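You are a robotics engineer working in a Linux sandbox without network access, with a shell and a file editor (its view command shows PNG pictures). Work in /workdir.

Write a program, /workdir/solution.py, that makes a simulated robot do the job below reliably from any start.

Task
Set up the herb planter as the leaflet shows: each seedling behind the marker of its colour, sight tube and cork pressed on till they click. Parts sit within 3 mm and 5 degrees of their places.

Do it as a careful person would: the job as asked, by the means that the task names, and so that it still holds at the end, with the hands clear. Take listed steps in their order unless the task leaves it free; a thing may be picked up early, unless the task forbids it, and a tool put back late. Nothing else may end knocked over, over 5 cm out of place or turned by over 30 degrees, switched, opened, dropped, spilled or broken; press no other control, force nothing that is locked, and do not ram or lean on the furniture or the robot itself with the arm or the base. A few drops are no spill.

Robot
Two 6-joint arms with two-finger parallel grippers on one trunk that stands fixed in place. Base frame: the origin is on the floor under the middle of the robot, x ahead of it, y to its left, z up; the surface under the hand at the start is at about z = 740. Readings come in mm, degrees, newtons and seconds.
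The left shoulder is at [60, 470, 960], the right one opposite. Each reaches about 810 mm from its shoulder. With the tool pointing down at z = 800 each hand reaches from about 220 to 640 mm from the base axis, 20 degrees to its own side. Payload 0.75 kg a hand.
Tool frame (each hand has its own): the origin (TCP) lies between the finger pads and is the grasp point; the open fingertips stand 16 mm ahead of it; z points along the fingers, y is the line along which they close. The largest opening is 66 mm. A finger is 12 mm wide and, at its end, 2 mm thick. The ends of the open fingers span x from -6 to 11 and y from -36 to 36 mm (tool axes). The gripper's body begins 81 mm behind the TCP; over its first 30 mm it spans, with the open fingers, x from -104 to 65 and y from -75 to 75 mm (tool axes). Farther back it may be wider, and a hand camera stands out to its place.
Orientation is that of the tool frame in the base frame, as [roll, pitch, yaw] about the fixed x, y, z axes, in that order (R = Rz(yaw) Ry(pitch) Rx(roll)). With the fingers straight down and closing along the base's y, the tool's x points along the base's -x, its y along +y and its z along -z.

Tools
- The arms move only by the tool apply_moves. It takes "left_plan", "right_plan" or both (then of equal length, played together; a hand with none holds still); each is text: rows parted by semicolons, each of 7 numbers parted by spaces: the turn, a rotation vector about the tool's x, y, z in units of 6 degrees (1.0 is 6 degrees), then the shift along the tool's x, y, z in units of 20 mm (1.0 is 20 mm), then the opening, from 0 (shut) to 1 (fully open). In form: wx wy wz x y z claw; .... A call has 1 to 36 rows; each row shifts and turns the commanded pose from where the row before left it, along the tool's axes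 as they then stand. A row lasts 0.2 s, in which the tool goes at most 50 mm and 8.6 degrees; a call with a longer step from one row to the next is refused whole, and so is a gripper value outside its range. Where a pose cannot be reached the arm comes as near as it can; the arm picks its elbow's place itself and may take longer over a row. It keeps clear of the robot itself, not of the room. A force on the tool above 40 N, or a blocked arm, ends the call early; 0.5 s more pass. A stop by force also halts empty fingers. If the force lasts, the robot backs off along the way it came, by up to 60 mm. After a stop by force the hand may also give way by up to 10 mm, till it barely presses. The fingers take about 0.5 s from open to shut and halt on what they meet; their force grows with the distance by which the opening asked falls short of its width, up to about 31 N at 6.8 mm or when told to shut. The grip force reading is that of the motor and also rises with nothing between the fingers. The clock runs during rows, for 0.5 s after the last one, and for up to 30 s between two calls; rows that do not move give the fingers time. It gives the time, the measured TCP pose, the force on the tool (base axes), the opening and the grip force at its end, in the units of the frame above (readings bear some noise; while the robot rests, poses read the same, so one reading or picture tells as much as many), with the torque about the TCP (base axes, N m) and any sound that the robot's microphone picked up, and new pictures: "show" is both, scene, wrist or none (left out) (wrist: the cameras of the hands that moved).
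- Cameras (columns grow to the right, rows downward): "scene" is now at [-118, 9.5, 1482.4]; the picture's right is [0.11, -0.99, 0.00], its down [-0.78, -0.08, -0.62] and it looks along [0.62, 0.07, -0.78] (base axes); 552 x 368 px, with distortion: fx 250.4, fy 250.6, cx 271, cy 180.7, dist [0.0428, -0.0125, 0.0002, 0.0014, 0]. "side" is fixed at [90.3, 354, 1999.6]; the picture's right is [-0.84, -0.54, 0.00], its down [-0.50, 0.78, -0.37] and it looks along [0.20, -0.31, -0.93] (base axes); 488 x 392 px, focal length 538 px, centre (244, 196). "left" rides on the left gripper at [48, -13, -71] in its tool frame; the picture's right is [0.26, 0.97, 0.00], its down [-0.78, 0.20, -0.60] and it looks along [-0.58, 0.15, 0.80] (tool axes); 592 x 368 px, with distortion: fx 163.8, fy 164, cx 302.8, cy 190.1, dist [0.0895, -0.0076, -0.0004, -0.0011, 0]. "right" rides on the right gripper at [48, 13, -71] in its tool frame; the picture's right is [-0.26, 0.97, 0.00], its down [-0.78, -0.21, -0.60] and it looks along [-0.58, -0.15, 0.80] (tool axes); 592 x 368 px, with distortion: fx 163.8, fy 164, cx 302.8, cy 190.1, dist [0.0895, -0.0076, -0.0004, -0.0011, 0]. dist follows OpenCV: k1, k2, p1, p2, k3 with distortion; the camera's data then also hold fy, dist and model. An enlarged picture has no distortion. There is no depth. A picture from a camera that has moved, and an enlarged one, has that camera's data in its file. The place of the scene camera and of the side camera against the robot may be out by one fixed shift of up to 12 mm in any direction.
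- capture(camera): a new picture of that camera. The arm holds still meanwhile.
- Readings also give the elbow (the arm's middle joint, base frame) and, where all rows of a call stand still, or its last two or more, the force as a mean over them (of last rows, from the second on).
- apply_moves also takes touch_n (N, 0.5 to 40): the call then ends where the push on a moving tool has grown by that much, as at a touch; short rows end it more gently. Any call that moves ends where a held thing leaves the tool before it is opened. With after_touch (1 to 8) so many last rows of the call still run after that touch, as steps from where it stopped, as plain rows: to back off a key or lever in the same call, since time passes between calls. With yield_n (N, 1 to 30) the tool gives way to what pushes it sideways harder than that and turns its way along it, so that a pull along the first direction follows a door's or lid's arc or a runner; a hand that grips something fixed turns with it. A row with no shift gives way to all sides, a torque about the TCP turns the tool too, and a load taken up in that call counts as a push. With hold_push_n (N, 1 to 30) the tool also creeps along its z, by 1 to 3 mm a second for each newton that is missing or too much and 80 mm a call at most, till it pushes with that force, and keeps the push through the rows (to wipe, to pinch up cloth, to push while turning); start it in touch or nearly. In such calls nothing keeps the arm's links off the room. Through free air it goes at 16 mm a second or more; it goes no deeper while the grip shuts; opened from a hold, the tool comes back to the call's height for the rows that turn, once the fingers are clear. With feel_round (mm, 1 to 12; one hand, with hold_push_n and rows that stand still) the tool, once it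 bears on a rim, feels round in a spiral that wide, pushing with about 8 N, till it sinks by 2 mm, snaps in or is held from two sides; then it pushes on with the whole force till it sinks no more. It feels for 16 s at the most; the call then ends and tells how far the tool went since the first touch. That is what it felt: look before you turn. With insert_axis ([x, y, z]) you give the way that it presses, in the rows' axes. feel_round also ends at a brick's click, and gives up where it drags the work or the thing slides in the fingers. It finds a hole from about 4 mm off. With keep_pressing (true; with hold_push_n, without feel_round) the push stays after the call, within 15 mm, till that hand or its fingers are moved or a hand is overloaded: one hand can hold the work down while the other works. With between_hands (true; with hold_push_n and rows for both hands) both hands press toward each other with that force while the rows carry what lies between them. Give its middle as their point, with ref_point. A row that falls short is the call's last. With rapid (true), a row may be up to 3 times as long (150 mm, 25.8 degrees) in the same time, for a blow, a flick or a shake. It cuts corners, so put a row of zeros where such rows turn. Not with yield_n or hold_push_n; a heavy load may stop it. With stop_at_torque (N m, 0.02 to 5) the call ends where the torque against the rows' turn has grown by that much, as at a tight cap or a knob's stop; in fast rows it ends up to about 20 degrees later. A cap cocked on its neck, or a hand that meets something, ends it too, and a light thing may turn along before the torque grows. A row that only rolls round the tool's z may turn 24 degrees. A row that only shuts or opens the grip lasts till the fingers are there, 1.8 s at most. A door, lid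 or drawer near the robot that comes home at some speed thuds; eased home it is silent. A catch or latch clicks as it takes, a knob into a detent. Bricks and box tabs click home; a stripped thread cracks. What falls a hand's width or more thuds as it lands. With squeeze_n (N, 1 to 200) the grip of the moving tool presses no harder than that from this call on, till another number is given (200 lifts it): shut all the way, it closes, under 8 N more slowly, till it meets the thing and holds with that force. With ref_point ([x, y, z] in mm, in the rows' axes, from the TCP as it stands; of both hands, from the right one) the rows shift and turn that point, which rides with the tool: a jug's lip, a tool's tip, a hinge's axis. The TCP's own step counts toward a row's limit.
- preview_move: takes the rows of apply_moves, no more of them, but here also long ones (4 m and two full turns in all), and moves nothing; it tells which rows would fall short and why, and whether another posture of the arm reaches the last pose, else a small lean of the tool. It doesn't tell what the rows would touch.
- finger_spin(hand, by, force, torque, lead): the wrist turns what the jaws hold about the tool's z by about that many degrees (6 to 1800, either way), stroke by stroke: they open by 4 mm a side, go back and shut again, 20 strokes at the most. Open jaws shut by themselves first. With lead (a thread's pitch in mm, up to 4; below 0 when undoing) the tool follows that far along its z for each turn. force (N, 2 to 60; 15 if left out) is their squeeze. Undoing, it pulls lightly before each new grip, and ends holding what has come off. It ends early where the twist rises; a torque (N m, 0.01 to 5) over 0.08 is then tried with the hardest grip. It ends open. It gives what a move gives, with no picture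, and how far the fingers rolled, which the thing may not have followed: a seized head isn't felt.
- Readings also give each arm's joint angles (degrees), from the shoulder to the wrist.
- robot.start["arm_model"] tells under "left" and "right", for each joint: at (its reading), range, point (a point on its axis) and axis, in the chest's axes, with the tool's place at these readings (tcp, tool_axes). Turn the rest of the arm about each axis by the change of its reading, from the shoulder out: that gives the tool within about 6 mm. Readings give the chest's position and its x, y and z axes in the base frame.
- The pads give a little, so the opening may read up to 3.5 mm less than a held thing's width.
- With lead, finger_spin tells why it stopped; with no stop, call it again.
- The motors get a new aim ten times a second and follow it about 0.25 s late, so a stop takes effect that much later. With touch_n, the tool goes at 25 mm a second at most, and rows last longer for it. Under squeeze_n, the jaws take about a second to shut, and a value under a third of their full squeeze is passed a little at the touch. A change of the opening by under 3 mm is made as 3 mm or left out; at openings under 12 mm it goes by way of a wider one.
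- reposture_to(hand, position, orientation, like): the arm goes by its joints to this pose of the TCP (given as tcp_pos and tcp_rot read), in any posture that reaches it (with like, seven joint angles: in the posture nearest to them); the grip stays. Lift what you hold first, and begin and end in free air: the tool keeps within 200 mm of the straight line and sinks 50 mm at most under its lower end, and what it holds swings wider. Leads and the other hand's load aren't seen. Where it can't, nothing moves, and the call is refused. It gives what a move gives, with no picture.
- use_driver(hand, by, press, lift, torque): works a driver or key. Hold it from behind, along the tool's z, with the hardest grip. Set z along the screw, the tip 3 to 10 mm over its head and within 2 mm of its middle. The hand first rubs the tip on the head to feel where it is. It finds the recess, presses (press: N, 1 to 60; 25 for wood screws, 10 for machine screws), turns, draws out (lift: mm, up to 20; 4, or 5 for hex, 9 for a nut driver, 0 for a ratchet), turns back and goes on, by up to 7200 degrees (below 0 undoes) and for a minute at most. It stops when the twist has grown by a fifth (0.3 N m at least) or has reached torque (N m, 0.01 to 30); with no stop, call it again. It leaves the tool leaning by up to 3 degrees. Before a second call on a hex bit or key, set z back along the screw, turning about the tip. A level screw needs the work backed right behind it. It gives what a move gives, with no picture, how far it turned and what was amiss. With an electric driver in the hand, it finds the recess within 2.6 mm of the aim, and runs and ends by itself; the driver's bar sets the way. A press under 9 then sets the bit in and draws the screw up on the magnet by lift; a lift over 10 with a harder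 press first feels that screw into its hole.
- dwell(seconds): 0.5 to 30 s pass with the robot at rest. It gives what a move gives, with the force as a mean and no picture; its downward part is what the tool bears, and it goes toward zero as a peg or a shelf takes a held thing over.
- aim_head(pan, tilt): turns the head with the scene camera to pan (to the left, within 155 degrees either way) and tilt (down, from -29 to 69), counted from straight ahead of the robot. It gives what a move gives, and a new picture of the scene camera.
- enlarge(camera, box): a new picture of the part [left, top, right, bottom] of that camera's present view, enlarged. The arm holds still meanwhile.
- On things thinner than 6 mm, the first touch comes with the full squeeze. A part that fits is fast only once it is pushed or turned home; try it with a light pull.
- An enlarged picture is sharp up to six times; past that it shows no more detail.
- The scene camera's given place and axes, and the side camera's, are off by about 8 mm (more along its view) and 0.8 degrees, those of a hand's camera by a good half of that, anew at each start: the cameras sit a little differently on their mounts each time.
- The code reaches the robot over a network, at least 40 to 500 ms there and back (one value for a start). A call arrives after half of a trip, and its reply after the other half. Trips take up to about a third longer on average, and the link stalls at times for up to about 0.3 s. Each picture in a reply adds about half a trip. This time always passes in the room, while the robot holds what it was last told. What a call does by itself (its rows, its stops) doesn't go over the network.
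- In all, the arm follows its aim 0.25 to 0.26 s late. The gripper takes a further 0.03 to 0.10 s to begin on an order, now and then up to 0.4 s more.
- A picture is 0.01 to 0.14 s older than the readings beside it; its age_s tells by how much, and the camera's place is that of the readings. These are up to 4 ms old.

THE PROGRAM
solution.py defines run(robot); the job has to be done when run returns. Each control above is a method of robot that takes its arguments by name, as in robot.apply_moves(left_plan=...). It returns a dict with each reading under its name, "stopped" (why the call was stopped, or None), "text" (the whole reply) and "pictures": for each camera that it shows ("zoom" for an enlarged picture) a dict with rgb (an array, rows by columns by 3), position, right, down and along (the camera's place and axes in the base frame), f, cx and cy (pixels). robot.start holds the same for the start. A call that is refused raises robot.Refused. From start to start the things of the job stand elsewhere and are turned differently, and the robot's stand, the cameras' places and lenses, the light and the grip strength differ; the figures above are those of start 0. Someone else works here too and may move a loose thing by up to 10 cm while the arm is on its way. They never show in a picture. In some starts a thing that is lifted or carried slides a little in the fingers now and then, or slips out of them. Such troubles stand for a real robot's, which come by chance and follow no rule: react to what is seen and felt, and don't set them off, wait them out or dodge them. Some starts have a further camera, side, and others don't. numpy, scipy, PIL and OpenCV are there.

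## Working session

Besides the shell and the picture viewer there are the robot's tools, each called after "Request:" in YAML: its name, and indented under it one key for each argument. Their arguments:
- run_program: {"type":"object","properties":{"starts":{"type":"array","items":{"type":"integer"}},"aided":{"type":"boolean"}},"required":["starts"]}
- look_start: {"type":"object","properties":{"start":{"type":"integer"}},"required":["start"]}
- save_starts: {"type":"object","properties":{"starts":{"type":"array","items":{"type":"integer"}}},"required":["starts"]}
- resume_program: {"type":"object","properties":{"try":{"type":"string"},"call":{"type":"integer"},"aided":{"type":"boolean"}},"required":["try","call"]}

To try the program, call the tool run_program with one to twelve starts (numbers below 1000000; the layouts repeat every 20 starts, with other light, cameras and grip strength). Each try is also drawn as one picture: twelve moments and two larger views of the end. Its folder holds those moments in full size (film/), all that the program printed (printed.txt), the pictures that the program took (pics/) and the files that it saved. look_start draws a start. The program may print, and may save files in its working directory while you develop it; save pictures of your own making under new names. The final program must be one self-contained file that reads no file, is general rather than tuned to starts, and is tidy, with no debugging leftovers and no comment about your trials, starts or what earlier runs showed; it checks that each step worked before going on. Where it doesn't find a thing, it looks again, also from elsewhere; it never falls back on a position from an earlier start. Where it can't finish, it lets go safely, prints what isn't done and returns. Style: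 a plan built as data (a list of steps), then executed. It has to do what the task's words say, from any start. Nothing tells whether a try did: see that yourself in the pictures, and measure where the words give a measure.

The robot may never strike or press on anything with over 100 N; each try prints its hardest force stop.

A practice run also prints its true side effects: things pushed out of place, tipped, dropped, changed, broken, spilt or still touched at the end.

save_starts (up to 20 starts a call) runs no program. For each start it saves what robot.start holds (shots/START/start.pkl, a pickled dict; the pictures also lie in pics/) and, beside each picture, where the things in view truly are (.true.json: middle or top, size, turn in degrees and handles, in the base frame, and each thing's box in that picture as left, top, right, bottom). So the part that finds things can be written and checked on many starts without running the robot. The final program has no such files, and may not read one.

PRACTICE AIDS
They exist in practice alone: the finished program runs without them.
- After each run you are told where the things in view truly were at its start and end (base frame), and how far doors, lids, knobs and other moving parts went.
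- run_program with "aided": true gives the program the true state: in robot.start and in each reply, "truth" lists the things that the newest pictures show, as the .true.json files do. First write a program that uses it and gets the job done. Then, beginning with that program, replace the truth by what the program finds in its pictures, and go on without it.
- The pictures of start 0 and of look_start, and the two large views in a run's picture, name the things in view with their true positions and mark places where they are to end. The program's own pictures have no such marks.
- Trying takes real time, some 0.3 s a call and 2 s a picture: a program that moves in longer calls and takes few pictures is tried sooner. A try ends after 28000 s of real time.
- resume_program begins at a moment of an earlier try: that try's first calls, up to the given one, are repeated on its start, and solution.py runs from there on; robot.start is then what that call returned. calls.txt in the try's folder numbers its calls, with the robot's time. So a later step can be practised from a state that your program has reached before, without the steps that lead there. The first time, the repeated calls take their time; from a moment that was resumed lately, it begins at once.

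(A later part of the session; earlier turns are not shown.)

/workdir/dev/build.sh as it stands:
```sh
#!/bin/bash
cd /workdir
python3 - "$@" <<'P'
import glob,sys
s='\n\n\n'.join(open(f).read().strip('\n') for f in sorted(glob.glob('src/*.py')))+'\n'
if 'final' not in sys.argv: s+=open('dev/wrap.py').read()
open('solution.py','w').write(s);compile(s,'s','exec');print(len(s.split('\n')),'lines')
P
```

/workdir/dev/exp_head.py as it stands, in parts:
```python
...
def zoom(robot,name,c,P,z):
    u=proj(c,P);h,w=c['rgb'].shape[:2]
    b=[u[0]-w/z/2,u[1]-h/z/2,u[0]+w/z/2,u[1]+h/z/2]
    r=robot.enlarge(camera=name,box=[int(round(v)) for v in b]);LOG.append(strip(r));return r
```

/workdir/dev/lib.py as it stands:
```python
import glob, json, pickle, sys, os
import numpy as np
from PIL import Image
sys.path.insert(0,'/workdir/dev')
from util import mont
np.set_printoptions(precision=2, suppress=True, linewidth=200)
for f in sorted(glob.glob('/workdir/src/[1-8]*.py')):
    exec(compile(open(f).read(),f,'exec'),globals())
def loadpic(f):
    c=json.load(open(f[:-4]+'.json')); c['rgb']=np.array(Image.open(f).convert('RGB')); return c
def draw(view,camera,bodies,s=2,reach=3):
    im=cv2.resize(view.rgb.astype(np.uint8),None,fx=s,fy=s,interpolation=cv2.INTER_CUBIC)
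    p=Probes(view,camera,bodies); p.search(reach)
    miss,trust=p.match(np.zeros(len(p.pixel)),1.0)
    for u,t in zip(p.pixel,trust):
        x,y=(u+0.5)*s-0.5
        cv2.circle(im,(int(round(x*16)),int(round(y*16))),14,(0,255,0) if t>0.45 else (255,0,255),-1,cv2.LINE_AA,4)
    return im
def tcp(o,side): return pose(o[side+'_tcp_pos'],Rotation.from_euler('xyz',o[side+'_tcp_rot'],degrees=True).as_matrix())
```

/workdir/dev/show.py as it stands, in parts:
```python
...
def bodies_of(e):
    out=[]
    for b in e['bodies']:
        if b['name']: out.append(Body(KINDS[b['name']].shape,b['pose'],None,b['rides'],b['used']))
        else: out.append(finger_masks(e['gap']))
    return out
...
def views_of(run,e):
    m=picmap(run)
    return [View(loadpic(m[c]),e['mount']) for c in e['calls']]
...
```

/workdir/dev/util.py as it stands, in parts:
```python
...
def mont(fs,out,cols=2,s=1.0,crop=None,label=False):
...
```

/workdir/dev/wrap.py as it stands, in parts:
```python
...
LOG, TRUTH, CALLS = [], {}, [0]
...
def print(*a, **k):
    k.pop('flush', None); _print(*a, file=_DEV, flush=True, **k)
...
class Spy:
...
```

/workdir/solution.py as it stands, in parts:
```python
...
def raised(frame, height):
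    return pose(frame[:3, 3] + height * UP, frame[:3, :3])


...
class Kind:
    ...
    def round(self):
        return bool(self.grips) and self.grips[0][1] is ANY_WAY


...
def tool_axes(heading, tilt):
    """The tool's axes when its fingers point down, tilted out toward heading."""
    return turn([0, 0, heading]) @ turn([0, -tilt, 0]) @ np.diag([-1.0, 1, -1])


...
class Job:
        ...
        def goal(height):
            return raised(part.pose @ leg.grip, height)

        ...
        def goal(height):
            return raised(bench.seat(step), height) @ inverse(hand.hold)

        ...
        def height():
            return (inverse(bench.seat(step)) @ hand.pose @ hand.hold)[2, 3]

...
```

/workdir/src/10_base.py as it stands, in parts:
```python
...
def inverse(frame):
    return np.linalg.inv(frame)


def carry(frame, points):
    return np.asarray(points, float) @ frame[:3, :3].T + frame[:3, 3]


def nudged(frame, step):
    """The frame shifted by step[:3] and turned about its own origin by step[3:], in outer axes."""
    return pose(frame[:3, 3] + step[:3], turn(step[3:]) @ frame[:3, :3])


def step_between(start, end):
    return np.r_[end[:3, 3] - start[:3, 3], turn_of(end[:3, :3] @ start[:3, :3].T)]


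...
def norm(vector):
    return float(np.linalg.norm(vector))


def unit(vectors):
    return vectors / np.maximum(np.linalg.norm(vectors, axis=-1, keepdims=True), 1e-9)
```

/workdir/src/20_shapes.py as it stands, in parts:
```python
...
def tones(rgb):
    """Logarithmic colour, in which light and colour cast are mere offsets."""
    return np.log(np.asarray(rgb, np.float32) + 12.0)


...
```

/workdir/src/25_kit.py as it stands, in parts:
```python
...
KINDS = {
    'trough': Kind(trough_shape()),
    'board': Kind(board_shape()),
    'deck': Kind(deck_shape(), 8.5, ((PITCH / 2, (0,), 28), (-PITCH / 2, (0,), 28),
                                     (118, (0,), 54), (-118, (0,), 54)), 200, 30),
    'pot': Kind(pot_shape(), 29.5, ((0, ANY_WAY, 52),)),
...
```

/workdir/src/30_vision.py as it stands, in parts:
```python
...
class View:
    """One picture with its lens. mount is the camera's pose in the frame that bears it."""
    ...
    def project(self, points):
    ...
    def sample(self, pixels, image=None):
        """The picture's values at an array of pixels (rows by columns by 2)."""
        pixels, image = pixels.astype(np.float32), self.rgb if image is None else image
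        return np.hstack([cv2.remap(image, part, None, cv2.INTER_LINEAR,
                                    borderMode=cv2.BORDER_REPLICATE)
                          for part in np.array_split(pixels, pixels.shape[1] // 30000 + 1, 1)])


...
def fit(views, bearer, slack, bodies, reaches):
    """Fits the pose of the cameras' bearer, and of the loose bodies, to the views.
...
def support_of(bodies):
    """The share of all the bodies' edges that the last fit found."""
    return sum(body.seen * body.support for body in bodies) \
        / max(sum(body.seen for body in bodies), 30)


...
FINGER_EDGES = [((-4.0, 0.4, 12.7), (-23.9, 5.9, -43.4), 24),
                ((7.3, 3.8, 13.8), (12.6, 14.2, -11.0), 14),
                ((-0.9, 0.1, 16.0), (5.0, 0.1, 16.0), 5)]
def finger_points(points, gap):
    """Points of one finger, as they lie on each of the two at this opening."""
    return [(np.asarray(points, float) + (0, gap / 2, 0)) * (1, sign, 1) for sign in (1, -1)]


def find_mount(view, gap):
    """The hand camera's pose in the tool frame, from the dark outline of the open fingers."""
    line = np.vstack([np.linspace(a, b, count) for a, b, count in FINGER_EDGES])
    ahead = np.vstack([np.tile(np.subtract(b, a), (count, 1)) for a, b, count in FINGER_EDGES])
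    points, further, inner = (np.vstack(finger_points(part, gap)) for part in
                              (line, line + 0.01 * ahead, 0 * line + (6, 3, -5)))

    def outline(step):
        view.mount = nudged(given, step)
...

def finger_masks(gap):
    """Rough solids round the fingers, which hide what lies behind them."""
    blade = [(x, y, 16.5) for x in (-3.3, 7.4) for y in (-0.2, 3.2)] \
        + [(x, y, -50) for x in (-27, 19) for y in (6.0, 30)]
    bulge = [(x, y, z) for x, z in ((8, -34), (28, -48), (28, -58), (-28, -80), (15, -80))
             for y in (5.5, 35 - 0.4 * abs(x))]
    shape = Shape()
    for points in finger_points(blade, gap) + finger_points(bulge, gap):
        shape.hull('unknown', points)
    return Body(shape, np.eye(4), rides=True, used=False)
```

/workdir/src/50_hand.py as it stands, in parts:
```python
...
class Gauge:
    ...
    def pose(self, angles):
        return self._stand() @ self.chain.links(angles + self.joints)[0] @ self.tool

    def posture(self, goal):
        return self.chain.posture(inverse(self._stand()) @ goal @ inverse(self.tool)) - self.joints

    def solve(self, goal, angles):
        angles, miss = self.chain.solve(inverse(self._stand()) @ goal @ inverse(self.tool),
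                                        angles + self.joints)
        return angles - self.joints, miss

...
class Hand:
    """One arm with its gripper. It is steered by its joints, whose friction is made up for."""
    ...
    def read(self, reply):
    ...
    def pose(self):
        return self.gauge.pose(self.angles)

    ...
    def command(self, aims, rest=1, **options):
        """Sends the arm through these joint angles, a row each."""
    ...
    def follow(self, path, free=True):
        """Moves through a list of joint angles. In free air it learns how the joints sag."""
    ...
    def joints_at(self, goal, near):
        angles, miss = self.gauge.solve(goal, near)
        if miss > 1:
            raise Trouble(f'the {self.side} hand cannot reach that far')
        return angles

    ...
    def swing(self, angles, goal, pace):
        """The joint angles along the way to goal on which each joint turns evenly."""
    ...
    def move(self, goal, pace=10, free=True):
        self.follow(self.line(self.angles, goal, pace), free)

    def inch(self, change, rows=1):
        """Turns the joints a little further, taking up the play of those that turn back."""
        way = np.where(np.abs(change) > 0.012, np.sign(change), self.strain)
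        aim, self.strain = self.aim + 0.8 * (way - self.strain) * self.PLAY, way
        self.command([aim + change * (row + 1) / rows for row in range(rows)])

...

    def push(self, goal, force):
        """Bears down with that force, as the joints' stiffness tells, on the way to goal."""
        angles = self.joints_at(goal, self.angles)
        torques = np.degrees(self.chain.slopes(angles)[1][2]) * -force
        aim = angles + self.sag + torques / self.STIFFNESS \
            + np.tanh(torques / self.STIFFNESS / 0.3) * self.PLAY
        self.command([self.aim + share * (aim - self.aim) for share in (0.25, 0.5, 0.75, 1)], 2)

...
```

View /workdir/dev/o.png

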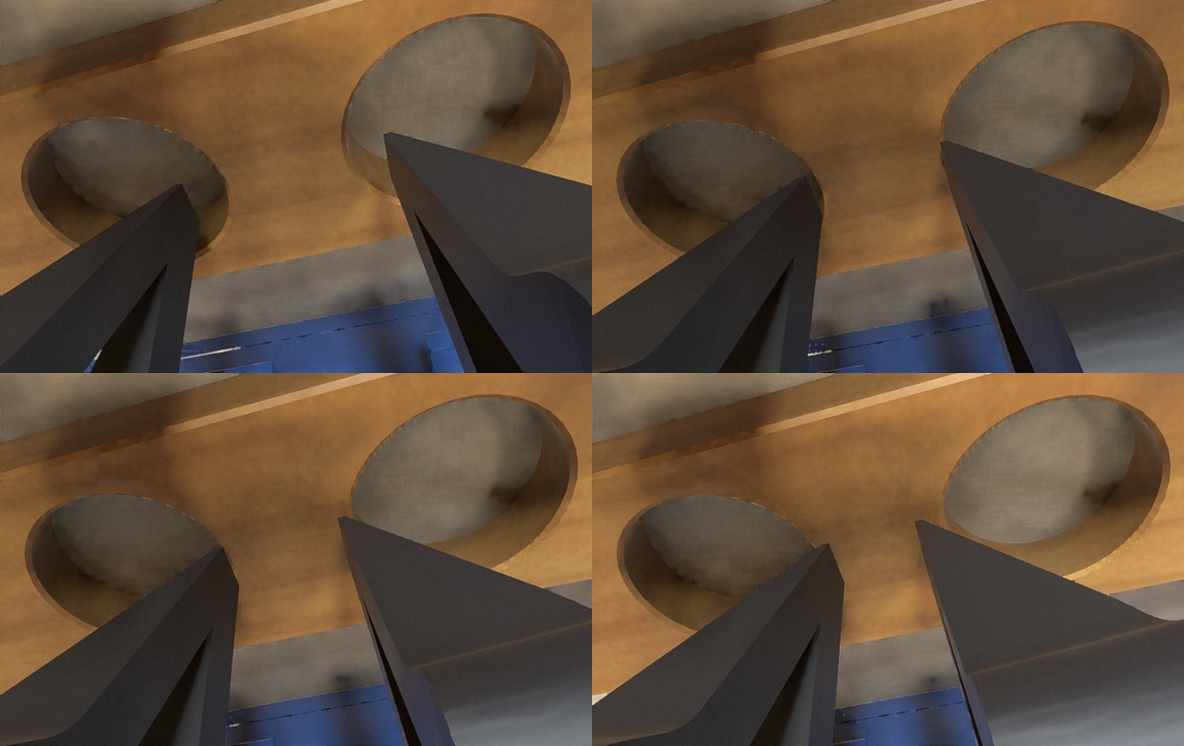

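```bash
cd /workdir; grep -h "calibrated" runs/018_start*/printed.txt; cd dev; cat > t23.py <<'E'
from show import *
run='/workdir/runs/018_start3'; L=pickle.load(open(run+'/log.pkl','rb'))
e=[e for e in L if e['tag']=='cal right'][0]; v=views_of(run,e)[0]; ims=[]
def ov(v,gap,s):
    im=cv2.resize((255*(v.rgb/255)**0.7).astype(np.uint8),None,fx=s,fy=s,interpolation=cv2.INTER_CUBIC)
    for a,b,n in FINGER_EDGES:
        for P in finger_points(np.linspace(a,b,n),gap):
            for u in (v.project(P)+.5)*s-.5: cv2.circle(im,(int(u[0]*16),int(u[1]*16)),20,(0,255,0),-1,cv2.LINE_AA,4)
    return im
ims.append(ov(v,66,2)[200:570,300:900])
f=sorted(glob.glob('../runs/020_start3/pics/*zoom.png'))[-1]
ims.append(ov(View(loadpic(f),e['mount']),18,1))
mont(ims,'o.png',2,1)
e=L[-1]; print(e['out'][0][:3,3], [(b['name'],b['pose'][:3,3]) for b in e['bodies'] if b['name']=='deck'])
E
python3 t23.py
```

```text
#10 calibrated left [ 46.9 -10.9 -67.6] true-read [-4.6  8.2 -1.3 -2.2  2.1  3.2]
#14 calibrated right [ 51.7  14.7 -74.4] true-read [-4.2 -2.5 -1.4  1.5  1.5 -2.2]
#10 calibrated left [ 44.1 -13.1 -68.8] true-read [14.6 12.3 -1.3  3.1 -1.5 -1. ]
#14 calibrated right [ 50.1  13.5 -77.8] true-read [10.8 15.9  1.5 -3.3 -3.2  7.5]
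#12 calibrated left [ 53.  -19.1 -78.9] true-read [-0.3  6.4 -0.6  2.4 -1.6 -0.5]
#16 calibrated right [ 49.5  17.2 -84.1] true-read [-2.1 15.6 -8.7 -1.6 -4.1  4.5]
#10 calibrated left [ 43.1  -6.3 -63.8] true-read [ 2.   4.   3.6  0.7 -1.9 -1. ]
#14 calibrated right [ 44.1  16.2 -73.6] true-read [ 9.7  8.  -1.1  0.2 -1.1  1.1]
[392.87 -85.26 779.33] [('deck', array([392.46, -49.09, 752.  ]))]
```

View /workdir/dev/o.png

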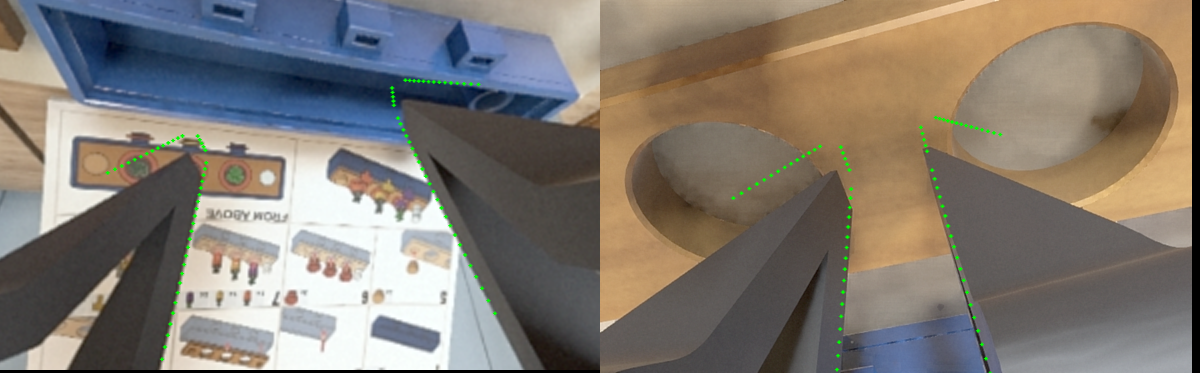

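```bash
cd /workdir; python3 - <<'E'
s=open('src/30_vision.py').read()
a=s.index("def find_mount"); b=s.index("def finger_masks")
s=s[:a]+'''def find_mount(given, shots):
    """The hand camera's pose in the tool frame, from the dark outline of the fingers.

    Each shot is a view and the fingers' opening in it. Also returns how sharp the outline is.
    """
    line = np.vstack([np.linspace(a, b, count) for a, b, count in FINGER_EDGES])
    ahead = np.vstack([np.tile(np.subtract(b, a), (count, 1)) for a, b, count in FINGER_EDGES])
    brights = [cv2.GaussianBlur(view.rgb.max(axis=2), (0, 0), 0.8) for view, _ in shots]

    def outline(step, offset=0.0):
        pixels = []
        for view, gap in shots:
            view.mount = nudged(given, step)
            pixels.append(view.project(np.vstack(finger_points(line + offset, gap))))
        return np.array(pixels)

    def across(pixels, run):
        return np.array([view.sample(points[:, None] + run[:, None] * normal[:, None], bright)
                         for (view, _), bright, points, normal
                         in zip(shots, brights, pixels, normals)])

    step = np.zeros(6)
    normals = unit(outline(step, 0.01 * ahead) - outline(step))[..., ::-1] * (1, -1)
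    normals *= np.sign(((outline(step) - outline(step, (6, 3, -5) - line)) * normals).sum(
        axis=-1, keepdims=True))
    shifts, score = np.mgrid[-16:16.1:1.0, -12:12.1:1.0, -18:18.1:1.5].reshape(3, -1).T, 0
    for (view, gap), bright, normal in zip(shots, brights, normals):
        pixels = view.project(np.vstack(finger_points(line, gap)) - shifts[:, None])
        outside, inside = (tones(view.sample(pixels + k * normal, bright)) for k in (3, -3))
        score = score + (outside - inside).clip(-0.3, 0.5).mean(axis=1)
    step[:3] = shifts[score.argmax()]
    prior = 1 / np.array([7, 7, 7, 0.35, 0.35, 0.35]) ** 2
    for reach in (6, 4, 3, 3, 3):
        pixels, run = outline(step), np.arange(-reach, reach + 0.01, 0.25)
        level = across(pixels, run).reshape(-1, len(run))
        rise = (level[:, 4:] - level[:, :-4]) * np.exp(-0.5 * (run[2:-2] / reach) ** 2)
        miss = run[2:-2][rise.argmax(axis=1)]
        weight = (rise.max(axis=1) / 15).clip(0, 1) / (1 + (miss * 5 / reach) ** 2)
        rows = np.array([((outline(step + 0.01 * way) - pixels) * normals).sum(axis=-1).ravel()
                         for way in np.eye(6)]).T / 0.01
        step = step + np.linalg.solve(
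            rows.T @ (rows * weight[:, None]) / len(shots) + np.diag(prior),
            rows.T @ (miss * weight) / len(shots) - prior * step)
    return nudged(given, step), np.percentile(weight.reshape(-1, len(line)).mean(axis=0), 25)


'''+s[b:]
open('src/30_vision.py','w').write(s)
E
cd dev; cat > t24.py <<'E'
from show import *
for r in ('018_start0','018_start1','018_start3','018_start8'):
    run='/workdir/runs/'+r; L=pickle.load(open(run+'/log.pkl','rb')); st=pickle.load(open('/workdir/shots/%s/start.pkl'%r.split('start')[1],'rb'))
    for side in ('left','right'):
        v0=View(st['pictures'][side]); given=inverse(tcp(st,side))@v0.given
        E=[e for e in L if e['tag'] and side in e['tag']]
        shots=[(v0,65.9)]+[(views_of(run,e)[0],e['gap']) for e in E[:2]]
        m,s=find_mount(given,shots); m1,s1=find_mount(given,shots[1:2])
        print(r,side,m[:3,3],step_between(given,m)[3:],'%.2f'%s,'| single',m1[:3,3],'%.2f'%s1,'| old',E[0]['mount'][:3,3])
E
python3 t24.py
cat > t25.py <<'E'
from show import *
from multiprocessing import Pool
TN={'float':'level float','deck':'bamboo deck','tube':'clear sight tube','cork':'cork stopper','pot':'slotted plant pot'}
def one(a):
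    run,e=a
    held=[i for i,b in enumerate(e['bodies']) if b['rides'] and b['name']]
    if not held or not e['truth']: return
    i=held[0]; n=e['bodies'][i]['name']; T=[t for t in e['truth'] if t['name']==TN.get(n,n)]; TT=[t for t in e['truth'] if 'trough' in t['name']]
    if not T or not TT: return
    B=bodies_of(e)
    for b,q in zip(B,e['bodies']):
        if q['name']: b.pose=q['before']; b.slack=q['slack']; b.pivot=pose(q['pivot']); b.start=b.pose@b.pivot
    X,D=fit(views_of(run,e),e['bearer'],e['slack'],B,e['reaches'])
    sh=KINDS[n].shape; c=(0,0,(sh.low[2]+sh.high[2])/2)
    o=np.array(TT[0]['centre'])+(7,0,-25)
    new=carry(inverse(B[0].pose)@X@B[i].pose,c); old=carry(inverse(e['bodies'][0]['pose'])@e['out'][0]@e['bodies'][i]['pose'],c)
    t=min((np.array(t['centre'])-o for t in T),key=lambda t:norm(t-old))
    if abs(t[0])>50: return
    return n,e['calls'][0],old-t,new-t,np.sqrt(np.diag(D)),support_of(B)
jobs=[]
for run in glob.glob('/workdir/runs/'+sys.argv[1]):
    jobs+=[(run,e) for e in pickle.load(open(run+'/log.pkl','rb')) if e['tag']]
np.set_printoptions(precision=1)
for r in Pool(2).map(one,jobs[::int(sys.argv[2])]):
    if r: print(*r[:5],'%.2f'%r[5])
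E
python3 t25.py 018_start1 1;python3 t25.py 018_start0 3
```

```text
018_start0 left [ 47.03 -10.58 -67.52] [-0.01  0.15 -0.02] 0.66 | single [ 46.92 -10.91 -67.76] 0.59 | old [ 46.88 -10.9  -67.64]
018_start0 right [ 51.77  14.36 -74.37] [-0.27  0.01  0.12] 0.57 | single [ 49.31  11.68 -68.39] 0.44 | old [ 51.67  14.67 -74.41]
018_start1 left [ 44.25 -12.98 -68.5 ] [ 0.17 -0.17 -0.1 ] 0.66 | single [ 44.17 -13.03 -68.99] 0.40 | old [ 44.12 -13.07 -68.85]
018_start1 right [ 50.15  13.57 -77.6 ] [0.02 0.06 0.22] 0.42 | single [ 50.15  13.52 -77.98] 0.38 | old [ 50.08  13.53 -77.81]
018_start3 left [ 53.11 -19.13 -79.07] [ 0.08 -0.1  -0.11] 0.74 | single [ 53.02 -19.32 -79.42] 0.52 | old [ 51.93 -19.41 -80.04]
018_start3 right [ 51.37  16.87 -72.88] [ 0.06 -0.05  0.06] 0.72 | single [ 49.61  17.27 -84.09] 0.22 | old [ 49.53  17.23 -84.06]
018_start8 left [ 46.11  -9.13 -70.68] [ 0.11 -0.13  0.06] 0.65 | single [ 43.14  -6.25 -63.89] 0.41 | old [ 43.15  -6.29 -63.85]
018_start8 right [ 44.7   15.73 -71.97] [-0.01 -0.13 -0.01] 0.64 | single [ 44.38  16.16 -72.97] 0.18 | old [ 44.15  16.24 -73.59]
float 30 [-1.  -0.8  1.6] [-1.  -0.6  1.2] [0.4 0.5 0.2 0.1 0.1 0.1] 0.94
float 34 [-1.6 -1.1  1.2] [-1.7 -1.2  1.3] [0.3 0.4 0.1 0.1 0.1 0.1] 0.93
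float 45 [-0.9 -1.1  0.9] [-2.  -1.3  1.4] [0.3 0.4 0.1 0.1 0.1 0.1] 0.92
float 48 [-1.4 -0.2  0.4] [-1.1 -0.2 -0.5] [0.6 0.3 0.1 0.1 0.1 0.2] 0.90
float 51 [-1.5 -0.8  0.7] [-1.1 -0.5 -0.8] [0.5 0.3 0.1 0.1 0.1 0.2] 0.90
deck 70 [-0.5 -1.1  2.2] [ 1.1 -1.   0.7] [0.2 0.2 0.1 0.  0.1 0.1] 0.86
deck 82 [-2.6 -3.5  8.9] [-1.  -2.5  5.8] [0.6 0.3 0.1 0.  0.1 0.2] 0.83
deck 94 [-2.4 -2.5  8.3] [-1.7 -2.   6.8] [0.6 0.4 0.1 0.  0.1 0.3] 0.85
deck 99 [ 0.2 -2.6  8.9] [ 0.4 -1.6  7.4] [0.7 0.4 0.1 0.1 0.1 0.2] 0.78
deck 111 [-3.8 -3.4 13.4] [-0.8 -2.3  9.4] [0.5 0.3 0.1 0.  0.1 0.3] 0.77
float 29 [-1.1  2.   9.5] [-0.9  1.7  7.9] [0.3 0.5 0.1 0.1 0.1 0.1] 0.86
float 49 [-1.3  3.4  3.1] [-0.9  2.5  0.8] [0.2 0.5 0.1 0.  0.1 0.1] 0.95
deck 71 [-0.2 -0.7  2.1] [ 0.5 -0.   1.3] [0.5 0.2 0.1 0.  0.1 0.2] 0.85
deck 100 [ 1.2 -0.8  1.6] [ 0.8 -0.3  1.4] [0.7 0.3 0.1 0.  0.1 0.2] 0.93
deck 115 [ 0.1 -0.6  1.7] [-0.  -0.5  1.8] [0.5 0.4 0.1 0.1 0.1 0.2] 0.93
tube 148 [-0.7  0.2 -0. ] [-1.   0.4  0.1] [0.3 0.2 0.1 0.  0.1 0.1] 0.92
tube 166 [ 0.1  0.  -0.9] [-0.1  0.3 -0.6] [0.3 0.2 0.1 0.  0.1 0.1] 0.93
cork 235 [ 1.1 -0.4 -0.5] [ 1.2 -0.5 -0.5] [0.2 0.1 0.1 0.  0.1 0.1] 0.87
cork 261 [ 1.5  0.5 -0.2] [ 1.7  0.4 -0.1] [0.2 0.1 0.1 0.  0.1 0.1] 0.87
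cork 275 [ 1.5  0.3 -0.4] [ 1.7  0.3 -0.2] [0.2 0.1 0.1 0.  0.1 0.1] 0.87
cork 301 [ 1.6 -0.  -0.6] [ 1.  -0.8  0.2] [0.2 0.1 0.1 0.  0.1 0.1] 0.87
cork 318 [ 1.2  0.7 -0.1] [1.2 0.5 0. ] [0.2 0.1 0.1 0.  0.1 0.1] 0.87
pot 354 [ 0.1  0.4 -0.1] [ 0.2 -0.  -0.5] [0.2 0.3 0.1 0.  0.1 0.1] 0.85
pot 371 [-0.6 -0.3 -1.2] [-0.5 -0.9 -1.6] [0.2 0.3 0.1 0.  0.1 0.1] 0.92
pot 395 [ 0.5 -0.1  0.1] [ 0.9  0.8 -0.6] [0.2 0.3 0.1 0.  0.1 0. ] 0.89
pot 413 [ 0.7  0.4 -0.2] [ 1.   1.  -0.8] [0.2 0.3 0.1 0.1 0.1 0.1] 0.89
pot 439 [-0.   0.1 -0.1] [ 0.4  1.  -1.2] [0.3 0.3 0.1 0.1 0.1 0.1] 0.86
pot 458 [ 0.6 -0.  -0.3] [ 0.8  0.2 -0.6] [0.2 0.3 0.1 0.1 0.1 0.1] 0.90
pot 469 [ 0.5  0.8 -0.6] [ 0.6  1.2 -1. ] [0.3 0.3 0.1 0.  0.1 0.1] 0.89
pot 495 [ 1.7  0.2 -1. ] [ 1.7  0.1 -0.6] [0.2 0.3 0.1 0.  0.1 0. ] 0.84
pot 507 [ 0.7  0.7 -1.1] [ 1.1  0.9 -1. ] [0.2 0.2 0.1 0.1 0.1 0.1] 0.84
parsley seedling 529 [ 0.9  0.  -0.8] [ 0.8 -0.8  0.4] [0.2 0.2 0.1 0.  0.1 0. ] 0.85
parsley seedling 545 [1.4 0.3 0.2] [ 1.9 -0.1 -0.7] [0.2 0.2 0.1 0.  0.1 0. ] 0.86
basil seedling 581 [ 0.  -0.8  0.1] [-0.   0.1  1.8] [0.2 0.2 0.1 0.  0.1 0. ] 0.93
basil seedling 599 [ 0.2 -0.4 -0.3] [0.1 0.4 1.7] [0.2 0.2 0.1 0.  0.1 0. ] 0.90
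```

```bash
cd /workdir/dev; cat > t26.py <<'E'
from show import *
run='/workdir/runs/018_start1'; L=pickle.load(open(run+'/log.pkl','rb'))
for c in (70,82,94):
    e=[e for e in L if c in e['calls']][0]; print([(t['name'],t['centre'],t['tilt'],t['foot_top_z']) for t in e['truth'] if t['name'].split()[-1] in('deck','trough','float')])
e=[e for e in L if 82 in e['calls']][0]; V=views_of(run,e); B=bodies_of(e)
for b,q in zip(B,e['bodies']):
    if q['name']: b.pose=q['before']
print(np.linalg.inv(B[0].pose)@e['bearer']@[b for b in B if b.rides][0].pose)
v=V[1]; raw=cv2.resize((255*(v.rgb/255)**0.6).astype(np.uint8),None,fx=2.4,fy=2.4,interpolation=cv2.INTER_CUBIC)[:480,300:]
v.rgb=255*(v.rgb/255)**0.6
mont([raw,draw(v,e['bearer'],B,2.4)[:480,300:]],'o.png',1,1)
E
python3 t26.py
```

```text
[('level float', [511.0, 118.0, 792.0], 0, [759.0, 825.0]), ('bamboo deck', [510.0, 1.0, 845.0], 1, [833.0, 858.0]), ('blue planter trough', [503.0, -5.0, 777.0], 0, [752.0, 803.0])]
[('level float', [511.0, 118.0, 792.0], 0, [759.0, 825.0]), ('bamboo deck', [510.0, -3.0, 816.0], 2, [803.0, 828.0]), ('blue planter trough', [503.0, -5.0, 777.0], 0, [752.0, 803.0])]
[('level float', [511.0, 120.0, 792.0], 4, [759.0, 826.0]), ('bamboo deck', [511.0, -1.0, 811.0], 1, [796.0, 826.0]), ('blue planter trough', [503.0, -5.0, 777.0], 0, [752.0, 803.0])]
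[[ 1.    0.    0.    0.19]
 [-0.    1.   -0.01  1.14]
 [-0.    0.01  1.   53.82]
 [ 0.    0.    0.    1.  ]]
```

View /workdir/dev/o.png

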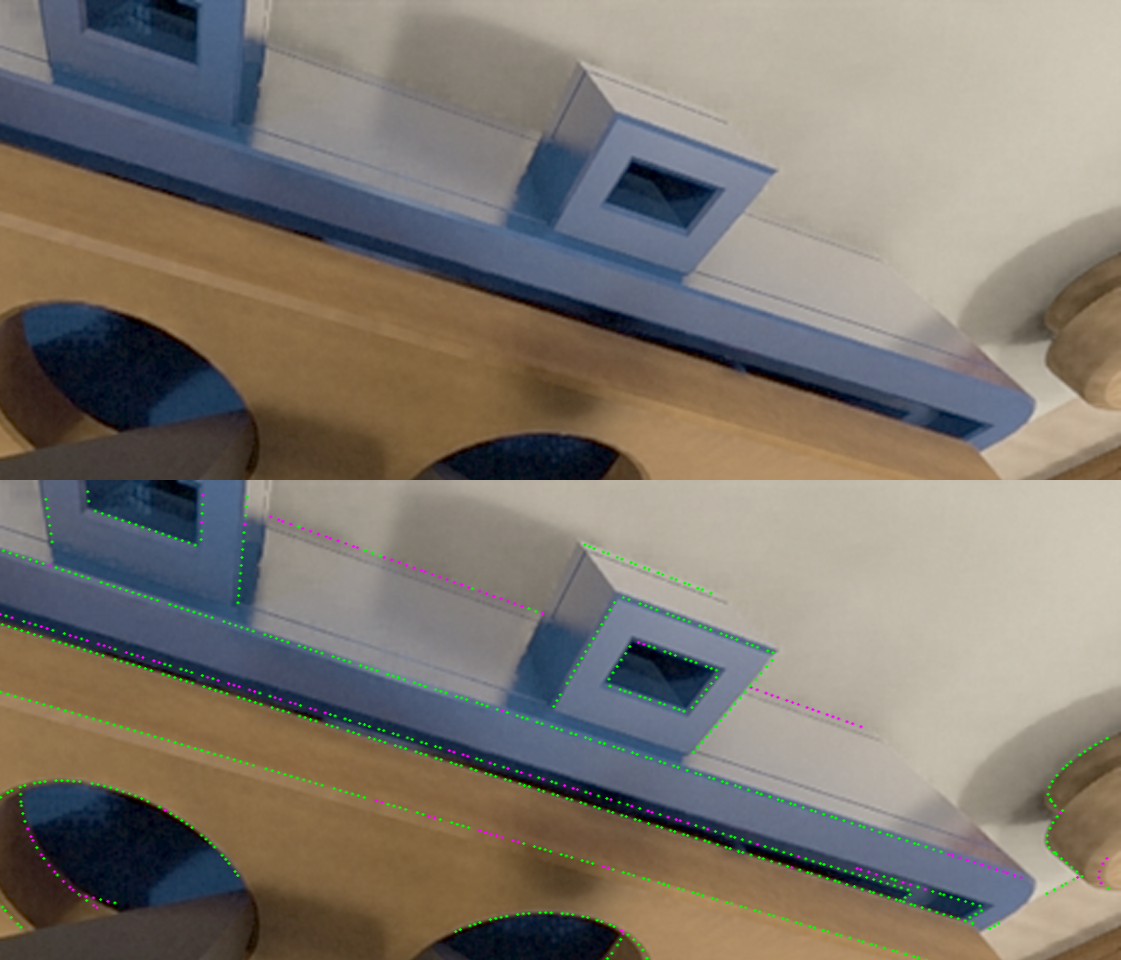

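```bash
cd /workdir; python3 - <<'E'
s=open('src/50_hand.py').read()
a=s.index("    def inch(self"); b=s.index("    def push(self, goal, force):")
s=s[:a]+'''    def slopes(self, angles, point):
        """How a point that rides with the tool shifts and turns for a degree of each joint."""
        tool, slopes = self.chain.slopes(angles + self.gauge.joints)
        slopes[:3] += np.radians(np.cross(slopes[3:].T, tool[:3, :3] @ point)).T
        return slopes

    def dipped(self, angles, point, height):
        """The angles, with the shoulder alone turned till the riding point is at that height."""
        for _ in range(2):
            rise = height - carry(self.gauge.pose(angles), point)[2]
            angles = angles + np.eye(6)[1] * rise / self.slopes(angles, point)[2, 1]
        return angles

    def hover(self, goal, point, height):
        """The pose that much over goal from which the shoulder alone leads down to it."""
        angles = self.joints_at(goal, self.gauge.posture(goal))
        return self.gauge.pose(self.dipped(angles, point, carry(goal, point)[2] + height))

    def line_up(self, goal, point, within):
        """Trims the wrist till a dip will bring the riding point within that much of its goal."""
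        level, weight = carry(goal, point)[2], 1 / np.array([0.2, 0.2, 0.1, 1, 1, 0.2])
        for tries in range(16):
            angles = self.dipped(self.angles, point, level)
            miss = step_between(self.gauge.pose(angles) @ pose(point), goal @ pose(point))
            slopes = self.slopes(angles, point) * (0, 1, 0, 1, 1, 1)
            change = np.linalg.lstsq(slopes * weight[:, None], miss * weight, 1e-6)[0]
            if norm((miss - slopes @ change)[3:5]) > 1.5 or carry(self.pose, point)[2] < level + 1.5:
                self.move(self.hover(goal, point, 7))
            elif max(norm(miss[:2]), 1.5 * abs(miss[5])) < within * (1 + tries / 12):
                return
            else:
                self.trim(change * (0, 0, 0, 1, 1, 1))

    def trim(self, change):
        """Turns the joints a little further, taking up the play of those that turn back."""
        way, before = np.where(np.abs(change) > 0.03, np.sign(change), self.strain), self.angles
        self.command([self.aim + change + 0.8 * (way - self.strain) * self.PLAY])
        moved = self.angles - before
        self.strain = np.where(np.abs(moved) > 0.1, np.sign(moved), way)

    def dip(self, point, height):
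        """Lowers the riding point toward that height by the shoulder, with the wrist at ease."""
        angles = self.dipped(self.angles, point, height)
        aim = self.aim - EASE * self.strain * self.PLAY
        aim[1] = angles[1] + self.sag[1] + self.PLAY[1]
        if ABS: aim[[0, 2, 3, 4, 5]] = (angles + self.sag)[[0, 2, 3, 4, 5]]
        self.strain = np.eye(6)[1]
        self.command([self.aim + share * (aim - self.aim) for share in (0.4, 0.7, 1)])

'''+s[b:]
open('src/50_hand.py','w').write(s)
E
sed -i "/^wrap(Hand, 'lower'/d; /^wrap(Hand, 'settle'/d" dev/wrap.py; dev/build.sh; cat >> solution.py <<'E'
def run(robot):
    global EASE, ABS
    np.set_printoptions(precision=2); robot=Spy(robot)
    h=Hand(robot,'right'); l=Hand(robot,'left'); l.move(l.home,35); pt=np.array([0,0,50.]); res={}
    for place,hd,tl in (((465,0,930),0,45),((510,-128,930),40,15)):
        g=pose(place,tool_axes(hd,tl)); z=carry(g,pt)[2]
        h.follow(h.swing(h.angles,raised(g,20),35))
        for i in range(24):
            EASE,ABS=[(0,0),(1.3,0),(0,1)][i%3]
            h.move(h.hover(g,pt,14),5); h.move(h.hover(g,pt,7),5); c=CALLS[0]
            h.line_up(g,pt,0.4); n=CALLS[0]-c; hv=carry(h.pose,pt)[2]-z
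            m=lambda: step_between(h.gauge.pose(h.dipped(h.angles,pt,z))@pose(pt),g@pose(pt))
            m0=m(); h.dip(pt,z); m1=m()
            res.setdefault((tl,EASE,ABS),[]).append((n,hv,carry(h.pose,pt)[2]-z,norm(m0[:2]),norm(m1[:2]),abs(m1[5]),norm(m1[3:5])))
    for k,v in res.items():
        v=np.array(v); print(k,'n',v[:,0].astype(int),'hover %.1f+-%.1f z %.1f+-%.1f before %.2f'%(v[:,1].mean(),v[:,1].std(),v[:,2].mean(),v[:,2].std(),v[:,3].mean()),'after',np.sort(v[:,4]).round(1),'yaw %.2f tilt %.2f'%tuple(v[:,5:].mean(0)))
E
```

```text
1669 lines
```

Request:
run_program:
  starts: [0,1]

```text
start 0: the program ran to its end; ended at 403 s after 325 calls; force stops 0; side effects: none; picture: runs/021_start0/film.png
truly, at the start (base frame, mm): level float middle [390.0, 195.0, 785.0], turned -90.0 degrees; bamboo deck middle [394.0, -5.0, 763.0], turned -90.0 degrees; slotted plant pot middle [305.0, 190.0, 771.0], turned -90.0 degrees; basil seedling middle [305.0, -123.0, 790.0], turned -90.0 degrees; basil marker middle [530.0, -210.0, 779.0], turned -90.0 degrees; slotted plant pot middle [305.0, 107.0, 771.0], turned -90.0 degrees; chives seedling middle [305.0, -193.0, 797.0], turned -90.0 degrees; chives marker middle [390.0, -210.0, 779.0], turned -90.0 degrees; slotted plant pot middle [305.0, 24.0, 771.0], turned -90.0 degrees; parsley seedling middle [305.0, -53.0, 787.0], turned -90.0 degrees; parsley marker middle [460.0, -210.0, 779.0], turned -90.0 degrees; clear sight tube middle [535.0, 195.0, 774.0], turned -90.0 degrees; cork stopper middle [465.0, 197.0, 765.0], turned -90.0 degrees; potting board middle [430.0, -5.0, 754.0], turned -90.0 degrees; blue planter trough middle [503.0, -5.0, 777.0], turned -90.0 degrees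; knurled gland nut middle [333.0, -325.0, 747.0], turned -90.0 degrees
truly, at the end (base frame, mm): level float middle [390.0, 195.0, 785.0], turned -90.0 degrees; bamboo deck middle [394.0, -5.0, 763.0], turned -90.0 degrees; slotted plant pot middle [305.0, 190.0, 771.0], turned -90.0 degrees; basil seedling middle [305.0, -123.0, 790.0], turned -90.0 degrees; basil marker middle [530.0, -210.0, 779.0], turned -90.0 degrees; slotted plant pot middle [305.0, 107.0, 771.0], turned -90.0 degrees; chives seedling middle [305.0, -193.0, 797.0], turned -90.0 degrees; chives marker middle [390.0, -210.0, 779.0], turned -90.0 degrees; slotted plant pot middle [305.0, 24.0, 771.0], turned -90.0 degrees; parsley seedling middle [305.0, -53.0, 787.0], turned -90.0 degrees; parsley marker middle [460.0, -210.0, 779.0], turned -90.0 degrees; clear sight tube middle [535.0, 195.0, 774.0], turned -90.0 degrees; cork stopper middle [465.0, 197.0, 765.0], turned -90.0 degrees; blue planter trough middle [503.0, -5.0, 777.0], turned -90.0 degrees; potting board middle [430.0, -5.0, 754.0], turned -90.0 degrees; gauze strainer middle [534.0, -322.0, 768.0], turned -90.0 degrees

start 1: the program ran to its end; ended at 373 s after 283 calls; force stops 0; side effects: none; picture: runs/021_start1/film.png
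truly, at the start (base frame, mm): level float middle [390.0, 195.0, 785.0], turned -90.0 degrees; bamboo deck middle [394.0, -5.0, 763.0], turned -90.0 degrees; slotted plant pot middle [305.0, 190.0, 771.0], turned -90.0 degrees; basil seedling middle [305.0, -123.0, 790.0], turned -90.0 degrees; basil marker middle [530.0, -210.0, 779.0], turned -90.0 degrees; slotted plant pot middle [305.0, 107.0, 771.0], turned -90.0 degrees; chives seedling middle [305.0, -193.0, 797.0], turned -90.0 degrees; chives marker middle [390.0, -210.0, 779.0], turned -90.0 degrees; slotted plant pot middle [305.0, 24.0, 771.0], turned -90.0 degrees; parsley seedling middle [305.0, -53.0, 787.0], turned -90.0 degrees; parsley marker middle [460.0, -210.0, 779.0], turned -90.0 degrees; clear sight tube middle [535.0, 195.0, 774.0], turned -90.0 degrees; cork stopper middle [465.0, 197.0, 765.0], turned -90.0 degrees; potting board middle [430.0, -5.0, 754.0], turned -90.0 degrees; blue planter trough middle [503.0, -5.0, 777.0], turned -90.0 degrees; knurled gland nut middle [402.0, -325.0, 747.0], turned -90.0 degrees
truly, at the end (base frame, mm): level float middle [390.0, 195.0, 785.0], turned -90.0 degrees; bamboo deck middle [394.0, -5.0, 763.0], turned -90.0 degrees; slotted plant pot middle [305.0, 190.0, 771.0], turned -90.0 degrees; basil seedling middle [305.0, -123.0, 790.0], turned -90.0 degrees; basil marker middle [530.0, -210.0, 779.0], turned -90.0 degrees; slotted plant pot middle [305.0, 107.0, 771.0], turned -90.0 degrees; chives seedling middle [305.0, -193.0, 797.0], turned -90.0 degrees; chives marker middle [390.0, -210.0, 779.0], turned -90.0 degrees; slotted plant pot middle [305.0, 24.0, 771.0], turned -90.0 degrees; parsley seedling middle [305.0, -53.0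, 787.0], turned -90.0 degrees; parsley marker middle [460.0, -210.0, 779.0], turned -90.0 degrees; clear sight tube middle [535.0, 195.0, 774.0], turned -90.0 degrees; cork stopper middle [465.0, 197.0, 765.0], turned -90.0 degrees; blue planter trough middle [503.0, -5.0, 777.0], turned -90.0 degrees; potting board middle [430.0, -5.0, 754.0], turned -90.0 degrees; gauze strainer middle [534.0, -322.0, 768.0], turned -90.0 degrees
```

```bash
cd /workdir; cat runs/021_start*/dev.txt
```

```text
(45, 0, 0) n [0 0 2 1 3 0 6 3] hover 8.7+-2.0 z 4.0+-2.1 before 0.34 after [0.3 0.6 0.7 0.8 0.9 1.2 1.5 1.9] yaw 0.17 tilt 0.32
(45, 1.3, 0) n [8 1 0 9 8 8 2 8] hover 8.0+-2.2 z 2.6+-1.6 before 0.43 after [0.2 0.3 0.3 0.5 0.7 0.8 1.1 1.9] yaw 0.13 tilt 0.43
(45, 0, 1) n [ 1 11  2  1  7  6  2  2] hover 8.7+-2.3 z 3.8+-2.6 before 0.32 after [0.2 0.2 0.3 0.4 0.7 0.9 1.4 1.6] yaw 0.12 tilt 0.36
(15, 0, 0) n [11  0  1  4  3  0  4  9] hover 7.7+-2.1 z 1.5+-1.9 before 0.33 after [0.7 1.  1.  1.2 1.3 1.9 2.  2.3] yaw 0.19 tilt 0.32
(15, 1.3, 0) n [10  0  4  3  5  7  9  5] hover 8.9+-2.2 z 1.4+-1.3 before 0.41 after [0.2 0.5 0.6 0.7 1.1 1.2 1.9 2.1] yaw 0.16 tilt 0.33
(15, 0, 1) n [0 1 0 1 7 0 0 3] hover 8.8+-0.7 z 1.5+-1.5 before 0.37 after [0.6 0.7 0.8 1.  1.3 1.3 1.6 1.8] yaw 0.11 tilt 0.20
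(45, 0, 0) n [ 3  9  2  6  0  4  1 14] hover 9.4+-1.6 z 1.5+-1.6 before 0.41 after [0.2 0.3 0.5 0.6 1.2 1.6 1.9 2.1] yaw 0.22 tilt 0.27
(45, 1.3, 0) n [0 2 0 2 4 5 3 3] hover 8.8+-1.7 z 2.7+-2.7 before 0.33 after [0.2 0.3 0.5 0.7 0.7 0.9 0.9 1. ] yaw 0.11 tilt 0.31
(45, 0, 1) n [1 1 4 1 5 2 3 0] hover 9.0+-1.3 z 2.8+-2.1 before 0.33 after [0.2 0.3 0.4 0.5 0.7 1.2 1.2 1.9] yaw 0.09 tilt 0.27
(15, 0, 0) n [3 2 0 5 7 6 5 0] hover 7.9+-0.9 z 2.0+-1.7 before 0.42 after [0.3 0.7 0.8 1.4 1.4 2.2 2.2 2.2] yaw 0.13 tilt 0.28
(15, 1.3, 0) n [0 2 0 0 1 5 4 3] hover 9.1+-1.7 z 2.3+-1.2 before 0.29 after [0.4 0.4 0.5 0.5 0.6 0.6 1.  1.2] yaw 0.11 tilt 0.24
(15, 0, 1) n [0 0 6 0 2 0 4 6] hover 7.1+-1.3 z 3.1+-1.4 before 0.32 after [0.1 0.2 0.4 0.5 0.6 0.7 1.1 1.1] yaw 0.12 tilt 0.37
```

```bash
cd /workdir; grep -n "heard" runs/018_start0/printed.txt | cut -c1-120; W=150 dev/lg 018_start0 160 182 | grep -v " fit "; W=250 dev/lg 018_start0 326 333; cd dev; python3 show.py 018_start0 328 332 raw; python3 - <<'E'
import pickle
L=pickle.load(open('/workdir/runs/018_start0/log.pkl','rb'))
for e in L:
    if 245<e['calls'][0]<345 and e['truth']: print(e['calls'][0],[(t['centre'],t['tilt']) for t in e['truth'] if 'cork' in t['name'] or 'deck' in t['name']])
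E
```

```text
82:      #164 None ['heard: snap']
#160 lower 6.3 [0.4 -0.2 -3.1 -0.1 -0.2 0.2] F [-1.7 0.7 5.4]
#162 off seat [0.2 -0.9 1.4 0.5 0 -0.3] gap 24.6 F [-1.7 0.7 5.4]
#163 push 8 [0.3 -1.1 -0.4 0.4 0 -0.4] F [4.2 -3.9 13]
 #164 None ['heard: snap']
#164 push 12 [-0.4 -0.2 -1.1 0.5 0.2 -0.6] F [3.2 -2.3 16]
#167 off seat [0 -0.6 0.6 -0.2 -1 -0.9] gap 24.6 F [-4.5 1.7 -2.5]
#171 off seat [0.6 -0.9 -1.4 1.3 0.9 -1] gap 33.8 F [0 -0.9 -3.3]
#171 FETCH cork [459.4 201.4 752] -> stop left cost 3.4 h-30 t15 y1 t 257.1
#181 settle 8 [0.3 0.5 -3.4 -0.4 -0.2 -0.4]
#328 fit right d=[1.2 0.6 0.1 -0.1 0.2 -0.1] sup 0.89 | deck [-0.7 -1.8 0 0 0 -0.5] 340/0.96 | cork [0.3 -0.1 -1.2 0.1 -1.6 -0.1] 194/0.76
#328 off seat [-0.5 -1.7 4.2 -0.2 -0.9 1.8] gap 30.2 F [-1.6 -0.8 0.8]
#332 fit right d=[-0.1 -0.3 0 0.1 -0.1 -0.1] sup 0.90 | cork [-0.5 -0.8 -0.7 -3.4 2.7 0] 253/0.78
#332 off seat [-0.8 -2.1 3.6 -3.6 1.8 1.8] gap 40.2 F [-0.2 -0.7 -2.7]
#332 FETCH pot [299.8 193.5 752] -> basil pot left cost 1.2 h-80 t15 y1 t 468.4
246 [([510.0, -4.0, 807.0], 0), ([513.0, -125.0, 826.0], 4)]
250 [([510.0, -4.0, 807.0], 0), ([510.0, -125.0, 833.0], 3)]
261 [([510.0, -4.0, 807.0], 0), ([509.0, -127.0, 824.0], 3)]
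265 [([510.0, -4.0, 807.0], 0), ([510.0, -125.0, 832.0], 4)]
271 [([510.0, -4.0, 807.0], 0), ([510.0, -126.0, 824.0], 3)]
275 [([510.0, -4.0, 807.0], 0), ([508.0, -126.0, 830.0], 3)]
286 [([510.0, -4.0, 807.0], 0), ([510.0, -127.0, 822.0], 4)]
290 [([510.0, -4.0, 807.0], 0), ([510.0, -125.0, 830.0], 5)]
301 [([510.0, -4.0, 807.0], 0), ([509.0, -127.0, 823.0], 4)]
305 [([510.0, -4.0, 807.0], 0), ([510.0, -127.0, 831.0], 4)]
314 [([510.0, -4.0, 807.0], 0), ([511.0, -126.0, 825.0], 4)]
318 [([510.0, -4.0, 807.0], 0), ([513.0, -125.0, 824.0], 4)]
327 [([509.0, -6.0, 807.0], 0), ([508.0, -129.0, 815.0], 4)]
331 [([509.0, -6.0, 807.0], 0), ([508.0, -129.0, 814.0], 0)]
335 [([509.0, -6.0, 807.0], 0), ([508.0, -129.0, 814.0], 0)]
```

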